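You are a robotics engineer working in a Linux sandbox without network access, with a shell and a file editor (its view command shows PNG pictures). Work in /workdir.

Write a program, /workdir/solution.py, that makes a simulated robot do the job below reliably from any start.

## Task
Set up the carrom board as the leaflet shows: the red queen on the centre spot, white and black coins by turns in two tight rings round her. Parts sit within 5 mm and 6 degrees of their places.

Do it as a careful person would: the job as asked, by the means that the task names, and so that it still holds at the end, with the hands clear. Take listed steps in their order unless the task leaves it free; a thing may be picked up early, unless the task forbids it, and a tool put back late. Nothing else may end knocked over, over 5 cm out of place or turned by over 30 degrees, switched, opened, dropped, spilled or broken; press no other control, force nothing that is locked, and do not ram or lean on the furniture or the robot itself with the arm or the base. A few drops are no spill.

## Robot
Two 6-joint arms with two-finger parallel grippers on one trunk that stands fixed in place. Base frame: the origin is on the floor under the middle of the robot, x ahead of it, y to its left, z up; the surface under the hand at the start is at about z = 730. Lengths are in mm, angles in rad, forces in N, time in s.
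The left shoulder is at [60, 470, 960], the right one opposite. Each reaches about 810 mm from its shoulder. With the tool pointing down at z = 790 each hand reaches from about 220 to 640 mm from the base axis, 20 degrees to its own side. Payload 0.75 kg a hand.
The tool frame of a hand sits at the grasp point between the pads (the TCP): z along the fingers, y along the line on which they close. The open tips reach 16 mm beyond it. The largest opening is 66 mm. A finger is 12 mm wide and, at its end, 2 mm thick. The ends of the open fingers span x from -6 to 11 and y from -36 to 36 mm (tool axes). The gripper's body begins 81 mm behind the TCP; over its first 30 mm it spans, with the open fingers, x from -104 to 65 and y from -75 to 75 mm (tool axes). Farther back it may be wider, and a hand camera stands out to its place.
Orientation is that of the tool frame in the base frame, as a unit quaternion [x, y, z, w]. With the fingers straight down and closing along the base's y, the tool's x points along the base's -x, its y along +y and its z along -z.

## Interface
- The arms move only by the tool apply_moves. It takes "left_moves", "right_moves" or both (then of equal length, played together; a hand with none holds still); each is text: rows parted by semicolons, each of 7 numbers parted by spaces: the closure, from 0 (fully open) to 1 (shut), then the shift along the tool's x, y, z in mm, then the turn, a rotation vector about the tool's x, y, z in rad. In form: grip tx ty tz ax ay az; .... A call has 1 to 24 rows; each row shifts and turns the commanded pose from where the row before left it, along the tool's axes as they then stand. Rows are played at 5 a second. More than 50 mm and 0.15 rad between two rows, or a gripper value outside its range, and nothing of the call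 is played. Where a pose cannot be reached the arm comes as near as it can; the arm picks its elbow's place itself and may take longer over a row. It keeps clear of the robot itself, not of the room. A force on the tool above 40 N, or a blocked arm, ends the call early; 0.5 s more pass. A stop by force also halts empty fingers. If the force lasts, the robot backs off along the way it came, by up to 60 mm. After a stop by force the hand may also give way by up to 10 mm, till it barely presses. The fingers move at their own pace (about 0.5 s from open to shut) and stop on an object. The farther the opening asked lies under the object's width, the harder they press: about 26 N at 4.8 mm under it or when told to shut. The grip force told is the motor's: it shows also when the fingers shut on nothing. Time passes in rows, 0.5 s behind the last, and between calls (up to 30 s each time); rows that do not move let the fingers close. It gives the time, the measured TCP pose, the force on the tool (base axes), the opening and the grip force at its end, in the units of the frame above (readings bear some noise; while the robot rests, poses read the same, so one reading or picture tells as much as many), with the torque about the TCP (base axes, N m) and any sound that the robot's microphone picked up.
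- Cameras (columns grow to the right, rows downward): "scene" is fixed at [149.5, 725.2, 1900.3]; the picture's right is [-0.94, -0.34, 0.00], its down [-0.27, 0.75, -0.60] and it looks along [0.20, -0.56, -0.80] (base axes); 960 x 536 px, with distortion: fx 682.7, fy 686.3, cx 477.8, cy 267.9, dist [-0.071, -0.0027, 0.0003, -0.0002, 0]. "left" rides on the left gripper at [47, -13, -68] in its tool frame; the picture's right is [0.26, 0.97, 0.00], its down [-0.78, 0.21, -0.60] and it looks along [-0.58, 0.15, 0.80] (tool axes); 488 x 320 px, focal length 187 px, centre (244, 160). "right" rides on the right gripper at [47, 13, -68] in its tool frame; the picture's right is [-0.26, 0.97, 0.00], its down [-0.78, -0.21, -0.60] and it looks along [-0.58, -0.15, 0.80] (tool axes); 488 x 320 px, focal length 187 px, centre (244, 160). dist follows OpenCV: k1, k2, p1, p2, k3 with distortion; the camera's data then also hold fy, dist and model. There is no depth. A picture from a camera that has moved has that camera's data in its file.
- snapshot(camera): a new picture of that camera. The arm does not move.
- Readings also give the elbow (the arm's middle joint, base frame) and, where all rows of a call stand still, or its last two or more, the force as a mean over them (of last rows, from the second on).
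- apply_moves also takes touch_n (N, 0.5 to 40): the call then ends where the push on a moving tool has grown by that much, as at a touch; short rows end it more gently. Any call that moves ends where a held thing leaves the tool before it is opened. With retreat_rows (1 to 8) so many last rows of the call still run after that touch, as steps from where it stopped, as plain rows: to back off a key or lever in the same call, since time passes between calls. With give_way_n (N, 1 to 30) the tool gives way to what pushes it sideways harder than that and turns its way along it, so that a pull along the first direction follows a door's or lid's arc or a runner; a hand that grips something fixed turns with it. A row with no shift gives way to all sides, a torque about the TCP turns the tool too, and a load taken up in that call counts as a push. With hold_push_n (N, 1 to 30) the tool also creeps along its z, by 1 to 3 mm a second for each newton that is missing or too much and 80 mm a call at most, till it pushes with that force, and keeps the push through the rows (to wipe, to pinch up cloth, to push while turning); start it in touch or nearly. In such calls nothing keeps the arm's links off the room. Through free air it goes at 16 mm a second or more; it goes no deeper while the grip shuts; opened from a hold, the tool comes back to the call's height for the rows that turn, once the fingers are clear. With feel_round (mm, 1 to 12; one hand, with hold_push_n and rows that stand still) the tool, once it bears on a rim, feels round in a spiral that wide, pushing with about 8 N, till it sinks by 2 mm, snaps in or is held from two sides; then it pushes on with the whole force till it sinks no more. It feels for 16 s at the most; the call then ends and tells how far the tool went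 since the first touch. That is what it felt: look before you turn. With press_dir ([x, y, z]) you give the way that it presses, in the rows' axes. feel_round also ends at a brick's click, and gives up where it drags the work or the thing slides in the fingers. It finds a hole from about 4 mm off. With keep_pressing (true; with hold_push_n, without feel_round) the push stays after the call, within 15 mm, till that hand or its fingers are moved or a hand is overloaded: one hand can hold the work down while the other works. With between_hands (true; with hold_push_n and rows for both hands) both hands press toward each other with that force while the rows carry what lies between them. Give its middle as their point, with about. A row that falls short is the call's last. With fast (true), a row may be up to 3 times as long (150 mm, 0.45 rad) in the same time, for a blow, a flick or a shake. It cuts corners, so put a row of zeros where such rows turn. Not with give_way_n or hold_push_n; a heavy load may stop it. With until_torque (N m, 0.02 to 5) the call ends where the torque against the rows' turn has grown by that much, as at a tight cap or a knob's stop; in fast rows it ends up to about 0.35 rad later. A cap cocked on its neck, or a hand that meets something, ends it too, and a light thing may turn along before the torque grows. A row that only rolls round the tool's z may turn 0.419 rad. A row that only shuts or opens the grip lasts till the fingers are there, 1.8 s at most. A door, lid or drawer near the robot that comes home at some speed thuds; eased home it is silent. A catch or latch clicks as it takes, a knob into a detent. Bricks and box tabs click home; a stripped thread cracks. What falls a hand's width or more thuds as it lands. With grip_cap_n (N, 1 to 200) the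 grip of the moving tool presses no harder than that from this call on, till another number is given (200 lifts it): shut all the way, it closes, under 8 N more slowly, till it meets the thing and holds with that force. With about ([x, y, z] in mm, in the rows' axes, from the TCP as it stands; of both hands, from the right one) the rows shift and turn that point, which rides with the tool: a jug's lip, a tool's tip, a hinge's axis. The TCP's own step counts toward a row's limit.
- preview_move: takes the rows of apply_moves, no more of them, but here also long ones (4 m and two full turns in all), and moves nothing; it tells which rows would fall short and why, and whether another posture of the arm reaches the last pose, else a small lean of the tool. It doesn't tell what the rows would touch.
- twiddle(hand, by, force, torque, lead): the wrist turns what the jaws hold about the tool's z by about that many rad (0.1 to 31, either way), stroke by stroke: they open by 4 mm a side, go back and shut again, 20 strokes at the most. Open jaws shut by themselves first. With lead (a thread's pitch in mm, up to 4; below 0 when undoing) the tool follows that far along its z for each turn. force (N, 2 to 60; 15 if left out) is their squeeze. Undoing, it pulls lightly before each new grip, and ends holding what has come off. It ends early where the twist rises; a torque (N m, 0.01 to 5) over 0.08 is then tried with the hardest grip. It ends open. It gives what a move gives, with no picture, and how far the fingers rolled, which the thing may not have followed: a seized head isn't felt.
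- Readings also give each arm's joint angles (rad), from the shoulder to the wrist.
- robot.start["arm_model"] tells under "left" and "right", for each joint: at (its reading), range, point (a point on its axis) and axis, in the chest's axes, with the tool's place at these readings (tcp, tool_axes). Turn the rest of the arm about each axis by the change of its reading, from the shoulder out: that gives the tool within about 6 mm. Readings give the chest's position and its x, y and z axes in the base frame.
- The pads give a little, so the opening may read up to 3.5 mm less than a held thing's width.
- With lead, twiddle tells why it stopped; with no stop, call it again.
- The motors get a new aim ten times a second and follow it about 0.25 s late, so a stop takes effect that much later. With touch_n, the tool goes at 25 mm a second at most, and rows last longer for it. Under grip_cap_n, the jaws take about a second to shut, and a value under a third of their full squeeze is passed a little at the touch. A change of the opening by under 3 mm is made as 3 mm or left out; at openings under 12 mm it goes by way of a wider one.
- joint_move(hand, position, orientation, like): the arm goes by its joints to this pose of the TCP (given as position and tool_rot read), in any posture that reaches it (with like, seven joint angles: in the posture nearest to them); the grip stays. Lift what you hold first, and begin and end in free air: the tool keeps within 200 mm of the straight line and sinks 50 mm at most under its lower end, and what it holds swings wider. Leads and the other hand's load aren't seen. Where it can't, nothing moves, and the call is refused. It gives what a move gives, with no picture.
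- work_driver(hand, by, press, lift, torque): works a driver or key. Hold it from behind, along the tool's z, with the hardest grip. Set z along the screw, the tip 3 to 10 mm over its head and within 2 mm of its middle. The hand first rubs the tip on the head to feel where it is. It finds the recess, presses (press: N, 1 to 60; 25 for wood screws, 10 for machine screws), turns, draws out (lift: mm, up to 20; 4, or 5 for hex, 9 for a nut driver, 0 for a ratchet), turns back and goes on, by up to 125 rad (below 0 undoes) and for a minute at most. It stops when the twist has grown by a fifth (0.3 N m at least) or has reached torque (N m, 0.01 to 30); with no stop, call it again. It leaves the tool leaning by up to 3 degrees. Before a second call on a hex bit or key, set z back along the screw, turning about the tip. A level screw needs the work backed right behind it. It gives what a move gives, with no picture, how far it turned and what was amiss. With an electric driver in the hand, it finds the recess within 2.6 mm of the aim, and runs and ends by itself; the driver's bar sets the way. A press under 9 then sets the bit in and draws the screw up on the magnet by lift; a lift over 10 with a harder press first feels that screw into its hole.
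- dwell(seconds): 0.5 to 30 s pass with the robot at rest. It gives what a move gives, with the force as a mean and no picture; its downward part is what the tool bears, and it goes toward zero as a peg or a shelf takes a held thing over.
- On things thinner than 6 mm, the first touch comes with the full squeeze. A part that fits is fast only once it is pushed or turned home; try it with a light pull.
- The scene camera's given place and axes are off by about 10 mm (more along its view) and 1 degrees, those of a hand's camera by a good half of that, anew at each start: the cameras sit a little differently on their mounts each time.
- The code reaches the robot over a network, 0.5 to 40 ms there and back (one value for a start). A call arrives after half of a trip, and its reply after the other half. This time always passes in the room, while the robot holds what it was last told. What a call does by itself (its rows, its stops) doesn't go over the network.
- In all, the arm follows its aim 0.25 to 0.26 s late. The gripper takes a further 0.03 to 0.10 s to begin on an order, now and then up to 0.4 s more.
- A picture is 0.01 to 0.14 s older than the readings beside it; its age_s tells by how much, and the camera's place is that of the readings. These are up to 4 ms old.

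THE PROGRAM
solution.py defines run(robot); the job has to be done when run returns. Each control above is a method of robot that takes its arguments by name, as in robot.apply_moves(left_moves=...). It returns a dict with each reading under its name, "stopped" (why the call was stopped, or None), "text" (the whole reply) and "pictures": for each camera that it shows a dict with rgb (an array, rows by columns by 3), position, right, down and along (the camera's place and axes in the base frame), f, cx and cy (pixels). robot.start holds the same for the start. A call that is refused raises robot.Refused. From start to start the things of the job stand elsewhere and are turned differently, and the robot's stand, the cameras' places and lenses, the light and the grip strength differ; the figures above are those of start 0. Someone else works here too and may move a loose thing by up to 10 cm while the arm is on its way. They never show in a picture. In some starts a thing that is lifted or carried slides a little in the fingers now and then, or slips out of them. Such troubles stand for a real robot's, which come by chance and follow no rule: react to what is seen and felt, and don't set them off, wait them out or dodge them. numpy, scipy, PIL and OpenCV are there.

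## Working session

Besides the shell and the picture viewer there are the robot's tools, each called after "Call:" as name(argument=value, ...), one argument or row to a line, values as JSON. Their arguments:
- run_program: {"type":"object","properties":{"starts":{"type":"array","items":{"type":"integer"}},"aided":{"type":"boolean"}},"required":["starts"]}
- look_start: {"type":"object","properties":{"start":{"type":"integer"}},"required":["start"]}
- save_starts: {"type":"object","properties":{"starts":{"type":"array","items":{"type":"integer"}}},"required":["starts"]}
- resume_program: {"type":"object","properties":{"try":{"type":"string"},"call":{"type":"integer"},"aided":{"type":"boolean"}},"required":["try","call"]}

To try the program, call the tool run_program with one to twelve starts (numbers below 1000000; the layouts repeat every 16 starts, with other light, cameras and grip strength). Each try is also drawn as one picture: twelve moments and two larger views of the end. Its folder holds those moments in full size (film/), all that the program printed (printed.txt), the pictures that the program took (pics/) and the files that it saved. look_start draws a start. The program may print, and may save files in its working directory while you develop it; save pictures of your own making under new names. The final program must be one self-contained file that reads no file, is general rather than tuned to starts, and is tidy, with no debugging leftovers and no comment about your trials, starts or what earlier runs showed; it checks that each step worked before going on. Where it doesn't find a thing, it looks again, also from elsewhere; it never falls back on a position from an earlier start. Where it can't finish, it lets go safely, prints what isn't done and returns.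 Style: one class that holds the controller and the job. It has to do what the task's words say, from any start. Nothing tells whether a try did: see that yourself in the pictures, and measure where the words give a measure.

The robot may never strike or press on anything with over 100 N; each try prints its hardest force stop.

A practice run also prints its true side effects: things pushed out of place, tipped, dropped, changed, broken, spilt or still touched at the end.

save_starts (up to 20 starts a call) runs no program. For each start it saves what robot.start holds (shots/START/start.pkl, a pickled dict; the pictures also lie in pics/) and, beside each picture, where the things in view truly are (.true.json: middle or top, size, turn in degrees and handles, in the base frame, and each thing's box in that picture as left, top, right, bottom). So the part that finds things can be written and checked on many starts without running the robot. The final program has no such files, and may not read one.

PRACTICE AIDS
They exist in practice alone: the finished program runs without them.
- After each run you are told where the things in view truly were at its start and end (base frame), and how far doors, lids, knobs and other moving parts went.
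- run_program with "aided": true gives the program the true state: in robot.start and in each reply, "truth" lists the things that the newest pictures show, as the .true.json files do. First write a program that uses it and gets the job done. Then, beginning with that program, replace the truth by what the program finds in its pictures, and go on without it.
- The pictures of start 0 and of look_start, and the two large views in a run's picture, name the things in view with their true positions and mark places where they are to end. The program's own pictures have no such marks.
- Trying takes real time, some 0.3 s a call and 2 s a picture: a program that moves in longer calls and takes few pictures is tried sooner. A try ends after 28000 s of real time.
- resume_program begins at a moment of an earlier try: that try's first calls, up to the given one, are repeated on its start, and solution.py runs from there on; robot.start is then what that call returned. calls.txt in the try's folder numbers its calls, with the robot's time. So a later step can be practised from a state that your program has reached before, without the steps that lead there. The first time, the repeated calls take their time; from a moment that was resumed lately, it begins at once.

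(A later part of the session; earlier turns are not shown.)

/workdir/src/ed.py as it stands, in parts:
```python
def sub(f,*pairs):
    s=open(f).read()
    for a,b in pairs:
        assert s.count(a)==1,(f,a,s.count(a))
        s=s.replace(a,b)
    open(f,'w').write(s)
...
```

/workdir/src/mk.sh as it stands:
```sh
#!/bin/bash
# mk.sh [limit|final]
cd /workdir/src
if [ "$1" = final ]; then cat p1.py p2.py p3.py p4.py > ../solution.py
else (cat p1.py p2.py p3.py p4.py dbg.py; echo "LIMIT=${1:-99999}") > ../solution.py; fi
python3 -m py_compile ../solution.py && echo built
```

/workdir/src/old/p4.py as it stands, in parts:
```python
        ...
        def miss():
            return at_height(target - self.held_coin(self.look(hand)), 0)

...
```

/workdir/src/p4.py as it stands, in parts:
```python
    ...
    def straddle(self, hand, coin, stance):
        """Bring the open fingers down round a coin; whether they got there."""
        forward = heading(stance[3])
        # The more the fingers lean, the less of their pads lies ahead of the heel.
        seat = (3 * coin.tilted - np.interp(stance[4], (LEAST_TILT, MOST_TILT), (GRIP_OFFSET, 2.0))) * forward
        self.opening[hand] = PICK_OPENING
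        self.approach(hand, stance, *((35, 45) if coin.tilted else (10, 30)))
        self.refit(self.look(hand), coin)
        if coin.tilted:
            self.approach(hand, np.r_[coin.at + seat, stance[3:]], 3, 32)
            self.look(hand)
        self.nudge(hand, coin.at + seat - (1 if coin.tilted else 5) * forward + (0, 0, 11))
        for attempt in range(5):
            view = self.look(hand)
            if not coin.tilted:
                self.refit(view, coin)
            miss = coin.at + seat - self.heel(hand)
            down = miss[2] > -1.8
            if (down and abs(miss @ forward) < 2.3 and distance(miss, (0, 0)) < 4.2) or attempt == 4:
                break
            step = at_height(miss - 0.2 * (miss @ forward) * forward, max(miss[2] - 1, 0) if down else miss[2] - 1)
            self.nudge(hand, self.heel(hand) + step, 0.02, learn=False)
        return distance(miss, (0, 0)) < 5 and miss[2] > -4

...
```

Call:
run_program(
  starts=[211,212,213,219,224,226,230,232],
)

```text
start 211: the program ran to its end; ended at 874 s after 689 calls; force stops 0; side effects: none; picture: runs/036_start211/film.png
truly, at the start (base frame, mm): carrom board middle [538.0, -97.0, 744.0], turned -90.0 degrees; red queen middle [550.0, 295.0, 740.0], turned -3.0 degrees; white carrom coin middle [345.0, 243.0, 740.0], turned -3.0 degrees; white carrom coin middle [396.0, 244.0, 740.0], turned -3.0 degrees; white carrom coin middle [449.0, 240.0, 740.0], turned -3.0 degrees; white carrom coin middle [496.0, 240.0, 740.0], turned -3.0 degrees; white carrom coin middle [549.0, 234.0, 740.0], turned -3.0 degrees; white carrom coin middle [350.0, 304.0, 740.0], turned -3.0 degrees; white carrom coin middle [402.0, 301.0, 740.0], turned -3.0 degrees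; white carrom coin middle [450.0, 297.0, 740.0], turned -3.0 degrees; white carrom coin middle [501.0, 297.0, 740.0], turned -3.0 degrees; black carrom coin middle [327.0, -482.0, 740.0], turned -1.0 degrees; black carrom coin middle [381.0, -481.0, 740.0], turned -1.0 degrees; black carrom coin middle [431.0, -481.0, 740.0], turned -1.0 degrees; black carrom coin middle [479.0, -480.0, 740.0], turned -1.0 degrees; black carrom coin middle [529.0, -483.0, 740.0], turned -1.0 degrees
truly, at the end (base frame, mm): carrom board middle [539.0, -96.0, 744.0], turned -90.0 degrees; red queen middle [538.0, -97.0, 748.0], turned -42.0 degrees; white carrom coin middle [508.0, -150.0, 748.0], turned -9.0 degrees; white carrom coin middle [477.0, -96.0, 748.0], turned -15.0 degrees; white carrom coin middle [524.0, -70.0, 748.0], turned -23.0 degrees; white carrom coin middle [509.0, -43.0, 748.0], turned -35.0 degrees; white carrom coin middle [570.0, -43.0, 748.0], turned -37.0 degrees; white carrom coin middle [571.0, -150.0, 748.0], turned -10.0 degrees; white carrom coin middle [523.0, -123.0, 748.0], turned -23.0 degrees; white carrom coin middle [569.0, -96.0, 748.0], turned -39.0 degrees; white carrom coin middle [601.0, -97.0, 748.0], turned -39.0 degrees; black carrom coin middle [492.0, -122.0, 748.0], turned 2.0 degrees; black carrom coin middle [508.0, -96.0, 748.0], turned 7.0 degrees; black carrom coin middle [586.0, -124.0, 748.0], turned 11.0 degrees; black carrom coin middle [554.0, -70.0, 748.0], turned 13.0 degrees; black carrom coin middle [586.0, -70.0, 748.0], turned 23.0 degrees
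The board is set up; no coin is more than 1.7 mm off.
calls 689 real 631 err w0.7 b0.8 b0.4 b0.2 w0.4 w0.5 w0.6 w1.0 r0.6 b0.8 b1.5 b0.5 b1.7 w0.6 w0.5 w1.1 b1.7 b0.9 w0.7 | search52 search58 2

start 212: the program ran to its end; ended at 888 s after 695 calls; force stops 0; side effects: none; picture: runs/036_start212/film.png
truly, at the start (base frame, mm): carrom board middle [538.0, -97.0, 744.0], turned -90.0 degrees; red queen middle [530.0, 299.0, 740.0], turned -5.0 degrees; white carrom coin middle [324.0, 254.0, 740.0], turned -5.0 degrees; white carrom coin middle [374.0, 254.0, 740.0], turned -5.0 degrees; white carrom coin middle [427.0, 248.0, 740.0], turned -5.0 degrees; white carrom coin middle [474.0, 246.0, 740.0], turned -5.0 degrees; white carrom coin middle [527.0, 238.0, 740.0], turned -5.0 degrees; white carrom coin middle [330.0, 315.0, 740.0], turned -5.0 degrees; white carrom coin middle [382.0, 311.0, 740.0], turned -5.0 degrees; white carrom coin middle [430.0, 305.0, 740.0], turned -5.0 degrees; white carrom coin middle [481.0, 303.0, 740.0], turned -5.0 degrees; black carrom coin middle [341.0, -538.0, 740.0], turned 9.0 degrees; black carrom coin middle [395.0, -528.0, 740.0], turned 9.0 degrees; black carrom coin middle [444.0, -520.0, 740.0], turned 9.0 degrees; black carrom coin middle [491.0, -510.0, 740.0], turned 9.0 degrees; black carrom coin middle [336.0, -480.0, 740.0], turned 9.0 degrees
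truly, at the end (base frame, mm): carrom board middle [539.0, -96.0, 744.0], turned -90.0 degrees; red queen middle [539.0, -94.0, 748.0], turned -39.0 degrees; white carrom coin middle [509.0, -149.0, 748.0], turned -7.0 degrees; white carrom coin middle [479.0, -95.0, 748.0], turned -20.0 degrees; white carrom coin middle [571.0, -96.0, 748.0], turned -23.0 degrees; white carrom coin middle [508.0, -43.0, 748.0], turned -40.0 degrees; white carrom coin middle [570.0, -42.0, 748.0], turned -39.0 degrees; white carrom coin middle [569.0, -149.0, 748.0], turned -11.0 degrees; white carrom coin middle [524.0, -122.0, 748.0], turned -23.0 degrees; white carrom coin middle [523.0, -69.0, 748.0], turned -43.0 degrees; white carrom coin middle [601.0, -96.0, 748.0], turned -39.0 degrees; black carrom coin middle [509.0, -96.0, 748.0], turned 21.0 degrees; black carrom coin middle [586.0, -122.0, 748.0], turned 26.0 degrees; black carrom coin middle [492.0, -69.0, 748.0], turned 32.0 degrees; black carrom coin middle [493.0, -122.0, 748.0], turned 38.0 degrees; black carrom coin middle [585.0, -69.0, 748.0], turned 38.0 degrees
Beginning anew: a black coin is no longer where it was seen.
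The board is set up; no coin is more than 1.6 mm off.
calls 695 real 662 err w0.4 b0.8 b0.9 b0.6 w0.3 w0.5 w0.7 w0.9 r1.6 b1.2 b0.4 b0.5 b0.2 w0.6 w1.4 w1.1 b1.2 b0.5 w0.3 | search52 search56 recover398 3

start 213: the program ran to its end; ended at 919 s after 739 calls; force stops 1, the hardest at 40 N; side effects: none; picture: runs/036_start213/film.png
truly, at the start (base frame, mm): carrom board middle [540.0, -89.0, 744.0], turned -89.0 degrees; red queen middle [559.0, 295.0, 740.0], turned -5.0 degrees; white carrom coin middle [353.0, 250.0, 740.0], turned -5.0 degrees; white carrom coin middle [403.0, 249.0, 740.0], turned -5.0 degrees; white carrom coin middle [456.0, 244.0, 740.0], turned -5.0 degrees; white carrom coin middle [503.0, 242.0, 740.0], turned -5.0 degrees; white carrom coin middle [556.0, 234.0, 740.0], turned -5.0 degrees; white carrom coin middle [359.0, 311.0, 740.0], turned -5.0 degrees; white carrom coin middle [411.0, 306.0, 740.0], turned -5.0 degrees; white carrom coin middle [459.0, 301.0, 740.0], turned -5.0 degrees; white carrom coin middle [510.0, 300.0, 740.0], turned -5.0 degrees; black carrom coin middle [324.0, -482.0, 740.0], turned -2.0 degrees; black carrom coin middle [379.0, -481.0, 740.0], turned -2.0 degrees; black carrom coin middle [429.0, -482.0, 740.0], turned -2.0 degrees; black carrom coin middle [477.0, -481.0, 740.0], turned -2.0 degrees; black carrom coin middle [526.0, -485.0, 740.0], turned -2.0 degrees
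truly, at the end (base frame, mm): carrom board middle [542.0, -88.0, 744.0], turned -89.0 degrees; red queen middle [542.0, -86.0, 748.0], turned -46.0 degrees; white carrom coin middle [511.0, -141.0, 748.0], turned -12.0 degrees; white carrom coin middle [482.0, -89.0, 748.0], turned -16.0 degrees; white carrom coin middle [526.0, -61.0, 748.0], turned -35.0 degrees; white carrom coin middle [511.0, -36.0, 748.0], turned -39.0 degrees; white carrom coin middle [573.0, -34.0, 748.0], turned -43.0 degrees; white carrom coin middle [574.0, -141.0, 748.0], turned -21.0 degrees; white carrom coin middle [528.0, -115.0, 748.0], turned -23.0 degrees; white carrom coin middle [572.0, -88.0, 748.0], turned -36.0 degrees; white carrom coin middle [602.0, -87.0, 748.0], turned -47.0 degrees; black carrom coin middle [496.0, -115.0, 748.0], turned -4.0 degrees; black carrom coin middle [557.0, -114.0, 748.0], turned 8.0 degrees; black carrom coin middle [512.0, -89.0, 748.0], turned 9.0 degrees; black carrom coin middle [496.0, -63.0, 748.0], turned 21.0 degrees; black carrom coin middle [559.0, -60.0, 748.0], turned 21.0 degrees
Beginning anew: the right arm: stopped in row 1 (right hand): the force on the tool passed its limit at 40 N (the readings are from after the stop); the commanded pose is now the measured one.
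The board is set up; no coin is more than 1.8 mm off.
calls 739 real 661 err w1.0 b1.7 b1.1 b1.8 w1.1 w0.4 w1.1 w0.6 r1.7 b0.4 b0.9 b0.6 b0.7 w0.8 w0.5 w0.4 b0.5 b1.0 w1.3 | search52 search60 recover180 drag669 drag734 5

start 219: the program ran to its end; ended at 873 s after 686 calls; force stops 0; side effects: none; picture: runs/036_start219/film.png
truly, at the start (base frame, mm): carrom board middle [538.0, -147.0, 744.0], turned -90.0 degrees; red queen middle [532.0, 255.0, 740.0], turned -8.0 degrees; white carrom coin middle [324.0, 219.0, 740.0], turned -8.0 degrees; white carrom coin middle [374.0, 217.0, 740.0], turned -8.0 degrees; white carrom coin middle [427.0, 208.0, 740.0], turned -8.0 degrees; white carrom coin middle [474.0, 204.0, 740.0], turned -8.0 degrees; white carrom coin middle [527.0, 194.0, 740.0], turned -8.0 degrees; white carrom coin middle [333.0, 280.0, 740.0], turned -8.0 degrees; white carrom coin middle [385.0, 273.0, 740.0], turned -8.0 degrees; white carrom coin middle [432.0, 266.0, 740.0], turned -8.0 degrees; white carrom coin middle [484.0, 262.0, 740.0], turned -8.0 degrees; black carrom coin middle [339.0, -553.0, 740.0], turned 1.0 degrees; black carrom coin middle [394.0, -550.0, 740.0], turned 1.0 degrees; black carrom coin middle [444.0, -549.0, 740.0], turned 1.0 degrees; black carrom coin middle [492.0, -546.0, 740.0], turned 1.0 degrees; black carrom coin middle [541.0, -547.0, 740.0], turned 1.0 degrees
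truly, at the end (base frame, mm): carrom board middle [539.0, -147.0, 744.0], turned -90.0 degrees; red queen middle [540.0, -147.0, 748.0], turned -9.0 degrees; white carrom coin middle [478.0, -146.0, 748.0], turned -8.0 degrees; white carrom coin middle [524.0, -174.0, 748.0], turned -20.0 degrees; white carrom coin middle [570.0, -146.0, 748.0], turned -37.0 degrees; white carrom coin middle [508.0, -94.0, 748.0], turned -43.0 degrees; white carrom coin middle [569.0, -92.0, 748.0], turned -41.0 degrees; white carrom coin middle [508.0, -200.0, 748.0], turned -10.0 degrees; white carrom coin middle [525.0, -121.0, 748.0], turned -32.0 degrees; white carrom coin middle [570.0, -200.0, 748.0], turned -40.0 degrees; white carrom coin middle [602.0, -148.0, 748.0], turned -40.0 degrees; black carrom coin middle [493.0, -174.0, 748.0], turned 6.0 degrees; black carrom coin middle [493.0, -120.0, 748.0], turned 23.0 degrees; black carrom coin middle [538.0, -200.0, 748.0], turned 25.0 degrees; black carrom coin middle [539.0, -94.0, 748.0], turned 26.0 degrees; black carrom coin middle [584.0, -118.0, 748.0], turned 38.0 degrees
Beginning anew: a white coin is no longer where it was seen.
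The board is set up; no coin is more than 2.0 mm off.
calls 686 real 607 err w1.0 b1.9 b0.6 b0.8 w2.0 w0.2 w1.3 w1.2 r0.6 b0.6 b1.1 b0.8 b0.8 w1.0 w1.0 w0.2 b0.5 b1.0 w0.4 | search52 search54 recover256 3

start 224: the program ran to its end; ended at 887 s after 698 calls; force stops 0; side effects: none; picture: runs/036_start224/film.png
truly, at the start (base frame, mm): carrom board middle [539.0, -110.0, 744.0], turned -90.0 degrees; red queen middle [526.0, 281.0, 740.0], turned -3.0 degrees; white carrom coin middle [322.0, 228.0, 740.0], turned -3.0 degrees; white carrom coin middle [372.0, 230.0, 740.0], turned -3.0 degrees; white carrom coin middle [425.0, 226.0, 740.0], turned -3.0 degrees; white carrom coin middle [472.0, 226.0, 740.0], turned -3.0 degrees; white carrom coin middle [526.0, 220.0, 740.0], turned -3.0 degrees; white carrom coin middle [326.0, 289.0, 740.0], turned -3.0 degrees; white carrom coin middle [378.0, 287.0, 740.0], turned -3.0 degrees; white carrom coin middle [426.0, 283.0, 740.0], turned -3.0 degrees; white carrom coin middle [477.0, 283.0, 740.0], turned -3.0 degrees; black carrom coin middle [331.0, -532.0, 740.0], turned 6.0 degrees; black carrom coin middle [384.0, -524.0, 740.0], turned 6.0 degrees; black carrom coin middle [434.0, -518.0, 740.0], turned 6.0 degrees; black carrom coin middle [482.0, -511.0, 740.0], turned 6.0 degrees; black carrom coin middle [531.0, -507.0, 740.0], turned 6.0 degrees
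truly, at the end (base frame, mm): carrom board middle [540.0, -109.0, 744.0], turned -90.0 degrees; red queen middle [541.0, -108.0, 748.0], turned -41.0 degrees; white carrom coin middle [511.0, -163.0, 748.0], turned -5.0 degrees; white carrom coin middle [478.0, -110.0, 748.0], turned -21.0 degrees; white carrom coin middle [571.0, -108.0, 748.0], turned -28.0 degrees; white carrom coin middle [510.0, -55.0, 748.0], turned -45.0 degrees; white carrom coin middle [571.0, -55.0, 748.0], turned -42.0 degrees; white carrom coin middle [572.0, -162.0, 748.0], turned -9.0 degrees; white carrom coin middle [525.0, -136.0, 748.0], turned -16.0 degrees; white carrom coin middle [525.0, -82.0, 748.0], turned -42.0 degrees; white carrom coin middle [602.0, -109.0, 748.0], turned -39.0 degrees; black carrom coin middle [542.0, -162.0, 748.0], turned 7.0 degrees; black carrom coin middle [494.0, -135.0, 748.0], turned 16.0 degrees; black carrom coin middle [556.0, -136.0, 748.0], turned 23.0 degrees; black carrom coin middle [509.0, -108.0, 748.0], turned 37.0 degrees; black carrom coin middle [587.0, -81.0, 748.0], turned 33.0 degrees
Beginning anew: a black coin is no longer where it was seen.
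The board is set up; no coin is more than 1.7 mm off.
calls 698 real 648 err w0.9 b1.7 b1.6 b1.2 w0.7 w1.3 w1.4 w1.1 r1.2 b1.1 b0.9 b1.2 b0.8 w0.5 w0.5 w1.1 b0.7 b1.3 w1.3 | search52 search60 recover460 search465 4

start 226: the program ran to its end; ended at 908 s after 704 calls; force stops 0; side effects: none; picture: runs/036_start226/film.png
truly, at the start (base frame, mm): carrom board middle [538.0, -147.0, 744.0], turned -90.0 degrees; red queen middle [546.0, 232.0, 740.0], turned -2.0 degrees; white carrom coin middle [344.0, 175.0, 740.0], turned -2.0 degrees; white carrom coin middle [394.0, 178.0, 740.0], turned -2.0 degrees; white carrom coin middle [447.0, 175.0, 740.0], turned -2.0 degrees; white carrom coin middle [494.0, 175.0, 740.0], turned -2.0 degrees; white carrom coin middle [547.0, 171.0, 740.0], turned -2.0 degrees; white carrom coin middle [346.0, 237.0, 740.0], turned -2.0 degrees; white carrom coin middle [398.0, 235.0, 740.0], turned -2.0 degrees; white carrom coin middle [446.0, 232.0, 740.0], turned -2.0 degrees; white carrom coin middle [498.0, 233.0, 740.0], turned -2.0 degrees; black carrom coin middle [328.0, -538.0, 740.0], turned 1.0 degrees; black carrom coin middle [383.0, -535.0, 740.0], turned 1.0 degrees; black carrom coin middle [433.0, -534.0, 740.0], turned 1.0 degrees; black carrom coin middle [481.0, -531.0, 740.0], turned 1.0 degrees; black carrom coin middle [530.0, -532.0, 740.0], turned 1.0 degrees
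truly, at the end (base frame, mm): carrom board middle [540.0, -145.0, 744.0], turned -90.0 degrees; red queen middle [541.0, -145.0, 748.0], turned -41.0 degrees; white carrom coin middle [479.0, -145.0, 748.0], turned -7.0 degrees; white carrom coin middle [571.0, -199.0, 748.0], turned -20.0 degrees; white carrom coin middle [571.0, -145.0, 748.0], turned -23.0 degrees; white carrom coin middle [510.0, -90.0, 748.0], turned 13.0 degrees; white carrom coin middle [571.0, -92.0, 748.0], turned -40.0 degrees; white carrom coin middle [510.0, -198.0, 748.0], turned -9.0 degrees; white carrom coin middle [526.0, -171.0, 748.0], turned -21.0 degrees; white carrom coin middle [526.0, -116.0, 748.0], turned -39.0 degrees; white carrom coin middle [602.0, -145.0, 748.0], turned -37.0 degrees; black carrom coin middle [494.0, -172.0, 748.0], turned 5.0 degrees; black carrom coin middle [509.0, -145.0, 748.0], turned 17.0 degrees; black carrom coin middle [587.0, -171.0, 748.0], turned 23.0 degrees; black carrom coin middle [540.0, -90.0, 748.0], turned 24.0 degrees; black carrom coin middle [586.0, -118.0, 748.0], turned 32.0 degrees
Beginning anew: a white coin is no longer where it was seen.
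The board is set up; no coin is more than 2.3 mm off.
calls 704 real 635 err w0.2 b0.4 b1.1 b0.4 w0.4 w1.6 w0.1 w2.3 r0.7 b0.5 b0.8 b0.9 b0.8 w0.9 w0.1 w0.7 b0.3 b0.9 w0.5 | search52 search54 recover215 3

start 230: the program ran to its end; ended at 950 s after 745 calls; force stops 0; side effects: none; picture: runs/036_start230/film.png
truly, at the start (base frame, mm): carrom board middle [590.0, -82.0, 744.0], turned -90.0 degrees; red queen middle [609.0, 306.0, 740.0], turned 0.0 degrees; white carrom coin middle [408.0, 244.0, 740.0], turned 0.0 degrees; white carrom coin middle [458.0, 248.0, 740.0], turned 0.0 degrees; white carrom coin middle [511.0, 246.0, 740.0], turned 0.0 degrees; white carrom coin middle [558.0, 249.0, 740.0], turned 0.0 degrees; white carrom coin middle [612.0, 246.0, 740.0], turned 0.0 degrees; white carrom coin middle [409.0, 305.0, 740.0], turned 0.0 degrees; white carrom coin middle [461.0, 305.0, 740.0], turned 0.0 degrees; white carrom coin middle [509.0, 304.0, 740.0], turned 0.0 degrees; white carrom coin middle [561.0, 307.0, 740.0], turned 0.0 degrees; black carrom coin middle [399.0, -514.0, 740.0], turned 8.0 degrees; black carrom coin middle [453.0, -504.0, 740.0], turned 8.0 degrees; black carrom coin middle [502.0, -496.0, 740.0], turned 8.0 degrees; black carrom coin middle [549.0, -487.0, 740.0], turned 8.0 degrees; black carrom coin middle [598.0, -482.0, 740.0], turned 8.0 degrees
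truly, at the end (base frame, mm): carrom board middle [591.0, -81.0, 744.0], turned -90.0 degrees; red queen middle [593.0, -81.0, 748.0], turned -12.0 degrees; white carrom coin middle [622.0, -134.0, 748.0], turned 5.0 degrees; white carrom coin middle [577.0, -108.0, 748.0], turned 7.0 degrees; white carrom coin middle [560.0, -27.0, 748.0], turned -12.0 degrees; white carrom coin middle [653.0, -81.0, 748.0], turned -35.0 degrees; white carrom coin middle [624.0, -28.0, 748.0], turned -38.0 degrees; white carrom coin middle [532.0, -81.0, 748.0], turned -2.0 degrees; white carrom coin middle [577.0, -55.0, 748.0], turned -9.0 degrees; white carrom coin middle [623.0, -82.0, 748.0], turned -15.0 degrees; white carrom coin middle [560.0, -135.0, 748.0], turned -54.0 degrees; black carrom coin middle [592.0, -135.0, 748.0], turned 20.0 degrees; black carrom coin middle [546.0, -54.0, 748.0], turned 31.0 degrees; black carrom coin middle [546.0, -108.0, 748.0], turned 31.0 degrees; black carrom coin middle [592.0, -27.0, 748.0], turned 37.0 degrees; black carrom coin middle [639.0, -54.0, 748.0], turned 35.0 degrees
Beginning anew: a white coin is no longer where it was seen.
Beginning anew: a red coin is no longer where it was seen.
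The board is set up; no coin is more than 2.3 mm off.
calls 745 real 700 err w1.7 b2.0 b0.5 b1.3 w0.6 w0.8 w1.6 w1.5 r1.5 b0.8 b1.6 b1.7 b0.7 w1.6 w2.3 w0.8 b1.6 b0.8 w1.0 | search52 search54 drag129 recover206 recover390 drag740 6

start 232: the program ran to its end; ended at 878 s after 683 calls; force stops 0; side effects: none; picture: runs/036_start232/film.png
truly, at the start (base frame, mm): carrom board middle [588.0, -147.0, 744.0], turned -90.0 degrees; red queen middle [594.0, 253.0, 740.0], turned -6.0 degrees; white carrom coin middle [388.0, 210.0, 740.0], turned -6.0 degrees; white carrom coin middle [438.0, 209.0, 740.0], turned -6.0 degrees; white carrom coin middle [491.0, 203.0, 740.0], turned -6.0 degrees; white carrom coin middle [538.0, 201.0, 740.0], turned -6.0 degrees; white carrom coin middle [591.0, 192.0, 740.0], turned -6.0 degrees; white carrom coin middle [395.0, 271.0, 740.0], turned -6.0 degrees; white carrom coin middle [446.0, 266.0, 740.0], turned -6.0 degrees; white carrom coin middle [494.0, 260.0, 740.0], turned -6.0 degrees; white carrom coin middle [546.0, 258.0, 740.0], turned -6.0 degrees; black carrom coin middle [373.0, -541.0, 740.0], turned 2.0 degrees; black carrom coin middle [428.0, -537.0, 740.0], turned 2.0 degrees; black carrom coin middle [478.0, -535.0, 740.0], turned 2.0 degrees; black carrom coin middle [526.0, -531.0, 740.0], turned 2.0 degrees; black carrom coin middle [575.0, -531.0, 740.0], turned 2.0 degrees
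truly, at the end (base frame, mm): carrom board middle [590.0, -146.0, 744.0], turned -90.0 degrees; red queen middle [589.0, -146.0, 748.0], turned -42.0 degrees; white carrom coin middle [622.0, -200.0, 748.0], turned -9.0 degrees; white carrom coin middle [575.0, -173.0, 748.0], turned -30.0 degrees; white carrom coin middle [559.0, -199.0, 748.0], turned -31.0 degrees; white carrom coin middle [559.0, -93.0, 748.0], turned -38.0 degrees; white carrom coin middle [621.0, -93.0, 748.0], turned -39.0 degrees; white carrom coin middle [528.0, -147.0, 748.0], turned -10.0 degrees; white carrom coin middle [574.0, -120.0, 748.0], turned -22.0 degrees; white carrom coin middle [621.0, -146.0, 748.0], turned -29.0 degrees; white carrom coin middle [651.0, -146.0, 748.0], turned -39.0 degrees; black carrom coin middle [591.0, -199.0, 748.0], turned 25.0 degrees; black carrom coin middle [558.0, -146.0, 748.0], turned 22.0 degrees; black carrom coin middle [636.0, -173.0, 748.0], turned 33.0 degrees; black carrom coin middle [589.0, -93.0, 748.0], turned 34.0 degrees; black carrom coin middle [636.0, -120.0, 748.0], turned 36.0 degrees
The board is set up; no coin is more than 1.5 mm off.
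calls 683 real 622 err w0.8 b0.5 b0.5 b1.1 w0.4 w0.5 w0.9 w0.3 r1.2 b0.5 b1.1 b0.6 b0.3 w0.6 w0.7 w1.3 b1.0 b1.5 w0.6 | search52 search54 2
```

```bash
cd /workdir/src && cat lg.sh; ./lg.sh 036_start213 160 186 170
```

```text
#!/bin/bash
# lg.sh run from to
awk -v a=$2 -v b=$3 '$1>=a && $1<=b' /workdir/runs/$1/log.txt | sed -E 's/ +/ /g; s/\[ /[/g; s/ \]/]/g' | cut -c1-${4:-200}
160 drive r 4 goal [-14.7 27.8 0.] err [-0.4 -0.9 -1.] dq [13 6 0 0 -89 0] lag [0 -6 -7 5 -1 -3]
161 look 1 heel [-15.1 26.6 -0.9] [60.1 18.] corr [0.1 -0.3 0.1]
161 coin [-2.6 48.3 -0.2] rel [25. 0. 0.7] sup 0.57
162 drive r 4 goal [-13. 30.7 0.] err [0.2 0.2 0.2] dq [4 0 0 0 -21 0] lag [1 -12 -7 3 -4 -3]
163 look 1 heel [-12. 30.3 0.7] [60. 19.2] corr [0.8 -0.5 0.5]
163 coin [0.2 52. -0.1] rel [24.9 0.2 -0.8] sup 0.62
164 drive r 2 goal [-12.2 31.7 -0.1] err [1.1 1.4 1.2] dq [2 2 0 0 -5 0] lag [1 -5 -4 3 2 -3]
165 look 1 heel [-11.5 32.5 0.5] [60. 19.7] corr [-0.4 -0.6 -0.5]
165 coin [1. 54.2 -0.2] rel [25.1 -0. -0.7] sup 0.60
166 drive r 8 goal [-24. 10.8 30.5] err [0.5 -0.2 -1.6] dq [-21 -64 0 0 174 0] lag [-1 -55 -6 0 9 0]
167 drive r 5 goal [-13.2 -21.2 90.] err [1.3 0.2 -0.2] dq [-54 -201 184 8 -70 -51] lag [-3 -54 2 8 1 -5]
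168 look 1 heel [-12.2 -21.1 89.6] [59.3 19.] corr [-0.3 -0. -0.2]
168 seen w31.9,53.5,-0(0.7) b47.3,27.6,-0(0.5)
168 STATE w1.1 b1.4 b1.3 - - - - - - - - - - - - - - - - | loose bbbbbbbrwwwwwwww
168 PICK right black [-215.3 -333.7 -14.2] [67.8 18.9] t 190.4 151
170 drive r 32 goal [-221.2 -348.1 15.8] err [3.1 -1.3 1.6] dq [-742 -553 1408 882 -552 -1774] lag [1 0 5 4 1 -5]
171 look 0 heel [-218.1 -349.4 17.4] [65.5 20.7] corr [0. 0. 0.]
171 coin [-213.7 -333.7 -11.3] rel [16.1 2.5 -28.6] sup 0.68
172 drive r 4 goal [-217.7 -343.5 -0.3] err [3.4 0.2 1.6] dq [23 90 -41 0 0 0] lag [-1 0 -9 -2 5 -3]
173 look 0 heel [-214.2 -343.3 1.3] [66.7 19.7] corr [0. 0. 0.]
173 coin [-213.8 -333.8 -11.4] rel [8.9 3.4 -12.7] sup 0.68
174 drive r 4 goal [-216.1 -339.5 -12.4] err [1.6 0.2 2.6] dq [14 65 -26 0 0 0] lag [1 4 -10 -25 2 29]
175 look 0 heel [-214.6 -339.3 -9.8] [67.8 19.4] corr [0. 0. 0.]
175 coin [-214.1 -333.7 -12.1] rel [5.4 1.7 -2.3] sup 0.41
176 drive r 1 goal [-216.1 -338.7 -13.1] err [2.2 -0.6 3.2] dq [1 14 -4 0 0 0] lag [1 13 -7 3 -1 -6]
177 look 0 heel [-213.9 -339.3 -9.9] [67.6 19.1] corr [0. 0. 0.]
177 coin [-213.8 -333.8 -11.8] rel [5.1 2. -1.9] sup 0.66
178 drive r 1 goal [-215.9 -338.9 -12.8] err [2.5 -0.2 2.6] dq [1 12 -2 0 0 0] lag [2 15 -6 -4 -2 1]
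179 look 0 heel [-213.4 -339.1 -10.2] [67.6 19.2] corr [0. 0. 0.]
179 coin [-213.6 -333.7 -12.] rel [4.9 2.3 -1.8] sup 0.38
180 STOP the right arm: stopped in row 1 (right hand): the force on the tool passed its limit at 40 [-212. -338.2 -9.7]
180 RECOVER
184 drive r 7 goal [-221.4 -361.4 110.] err [0.7 -1.7 0.7] dq [-348 -457 515 72 71 -492] lag [5 -30 2 -4 5 12]
185 look 0 heel [-220.7 -363. 110.7] [63.4 19.1] corr [0. 0. 0.]
185 seen b-213.9,-331.3,-11(0.7) b-215.5,-392.8,-14(0.5) b-109.5,-393.9,-13(0.5) b-61.1,-393.1,-11(0.4)
186 drive r 20 goal [-13.2 -21.2 90.] err [-1.2 -2.4 -2.] dq [803 881 -1277 -294 142 1122] lag [3 -4 -16 0 3 11]
```

```bash
cd /workdir/src && cat ed.py && python3 - <<'E'
from ed import sub
sub('p4.py',("            down = miss[2] > -1.8\n","            down = miss[2] > (-1.8 if attempt < 2 else -3.5)    # by then they may be pressing on the floor\n"))
E
cat x_stop.py; echo ------; cat x_drop2.py; echo ------; cat x_move.py; sed -n '60,$p' dbg.py
```

```text
def sub(f,*pairs):
    s=open(f).read()
    for a,b in pairs:
        assert s.count(a)==1,(f,a,s.count(a))
        s=s.replace(a,b)
    open(f,'w').write(s)
def cut(f,a,b,new):
    s=open(f).read();assert s.count(a)==1,(a,s.count(a));i=s.index(a);j=s.index(b,i+1) if b else len(s)
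    open(f,'w').write(s[:i]+new+s[j:])

class Exp(Dbg):
    def play(s,hand,rows):
        if not hasattr(s,'rng'): s.rng=np.random.default_rng(int(abs(s.state[BASE,3]+s.joints('left')[0]*7)*1000));s.forced=0
        if s.held[hand] and len(rows)>11 and s.phase in('lay','aside') and s.rng.random()<0.25 and s.forced<7:
            s.forced+=1;k=int(s.rng.integers(2,min(24,len(rows)-4)));drop=s.rng.random()<0.75
            super().play(hand,rows[:k])
            s.ev.append('STOP%s%d'%('d'*drop,s.robot.n))
            if drop: s.opening[hand]=40
            closure=1-s.opening[hand]/66
            lines=[" ".join(f"{v:.6f}" for v in (closure,*row)) for row in rows[k:k+6]]
            try: s.order(hand,s.robot.apply_moves,touch_n=0.5,**{hand+'_moves':';'.join(lines)})
            finally: s.knocks=0
            s.command[hand]=None
            raise Interrupted('no stop came')
        super().play(hand,rows)
Dbg=Exp
------

class Exp(Dbg):
    def set_up(s):
        s.prepare()
        for k in ('black','white','red'):
            if s.count(k)<s.stock[k]: s.search(k)
        rng=np.random.default_rng(int(abs(s.state[BASE,3])*1000))
        spots=[]
        for hand,kind in (('left','white'),('right','black')):
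            sg=-SIDE[hand]
            C=[c for c in s.coins if c.kind==kind]
            near=sorted(C,key=lambda c:abs(c.at[1]))[:5];near.sort(key=lambda c:c.at[0])
            far=sorted(C,key=lambda c:-abs(c.at[1]))[:4]
            P=[(-140,sg*rng.uniform(210,218)),(-70,sg*rng.uniform(251,258)),(0,sg*rng.uniform(208,216)),(near[1].at[0],near[1].at[1]-sg*rng.uniform(22,34)),tuple(far[0].at[:2]+19*heading(rng.uniform(0,7))[:2]),(-170,sg*rng.uniform(250,256))]
            todo=list(near)+[c for c in s.coins if c.kind=='red']*(hand=='left')+[far[1]]
            order=[1,0,2,3,4,5]
            for p,c in zip(P,[todo[i] for i in order]):
                try:
                    s.pick(hand,c,s.plan_grip(hand,c)[0])
                    st=s.easy_stance(hand,np.array([*p,26.0]));st[:3]-=GRIP_OFFSET*heading(st[3])
                    s.travel(hand,st);s.look(hand);s.nudge(hand,st[:3]);s.set_opening(hand,PICK_OPENING);s.held[hand]=None
                    s.withdraw(hand,0,30);spots.append(np.array([*p,0.0]))
                except Interrupted as e: print(e);s.get_clear(hand)
        for h in HANDS: s.park(h)
        s.coins=[c for c in s.coins if False]
        s.L('DROPPED');print('dropped at call',s.robot.n)
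        for k in s.stock: s.plan_search(k)
        s.tried=[]
        super().set_up()
Dbg=Exp
------

class Exp(Dbg):
    count_carry=0
    def shove(s):
        rng=np.random.default_rng(s.robot.n)
        old=s.base();size=[8,25,60,90][s.count_carry%4];a=rng.uniform(0,7)
        move=shifted(np.eye(4),np.r_[0,0,rng.uniform(-1,1)*size/500,size*heading(a)])
        s.state[BASE]=step_between(np.eye(4),move@old)
        for c in s.coins:
            if off_centre(c.at)>FRAME_OUTER: c.at=transform(move,c.at)
        s.L('SHOVE',size);s.ev.append('SHOVE%d:%d'%(s.robot.n,size))
    def pick(s,h,coin,st):
        if off_centre(coin.at)>FRAME_OUTER:
            s.n_off=getattr(s,'n_off',0)+1
        super().pick(h,coin,st)
        if off_centre(coin.at)>FRAME_OUTER and s.n_off in (3,6,9,12):
            s.shove();s.count_carry+=1
Dbg=Exp
        s.phase='aside';s.L('ASIDE',h);super().put_aside(h)
    def drag(s,c,t):
        s.phase='drag';s.L('DRAG',c.kind,c.at,t);s.ev.append('drag%d'%s.robot.n);super().drag(c,t)
    def search(s,k):
        s.phase='search';s.L('SEARCH',k,s.count(k),len(s.tours[k]),s.tours[k][:1]);s.ev.append('search%d'%s.robot.n);super().search(k)
    def recover(s):
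        s.phase='recover';s.L('RECOVER');s.ev.append('recover%d'%s.robot.n);super().recover()
def run(robot):
    c=Dbg(Counted(robot))
    try: c.set_up()
    except SystemExit: pass
    except BaseException: traceback.print_exc(file=sys.stdout)
    pickle.dump(c.V,open('views.pkl','wb'))
    print('calls',c.robot.n,'real',round(time.time()-c.t0),'err',c.errs(),'|',*c.ev[:14],len(c.ev))
```

```bash
cd /workdir/src && ./mk.sh 2000 && cat x_stop.py >> ../solution.py
```

```text
built
```

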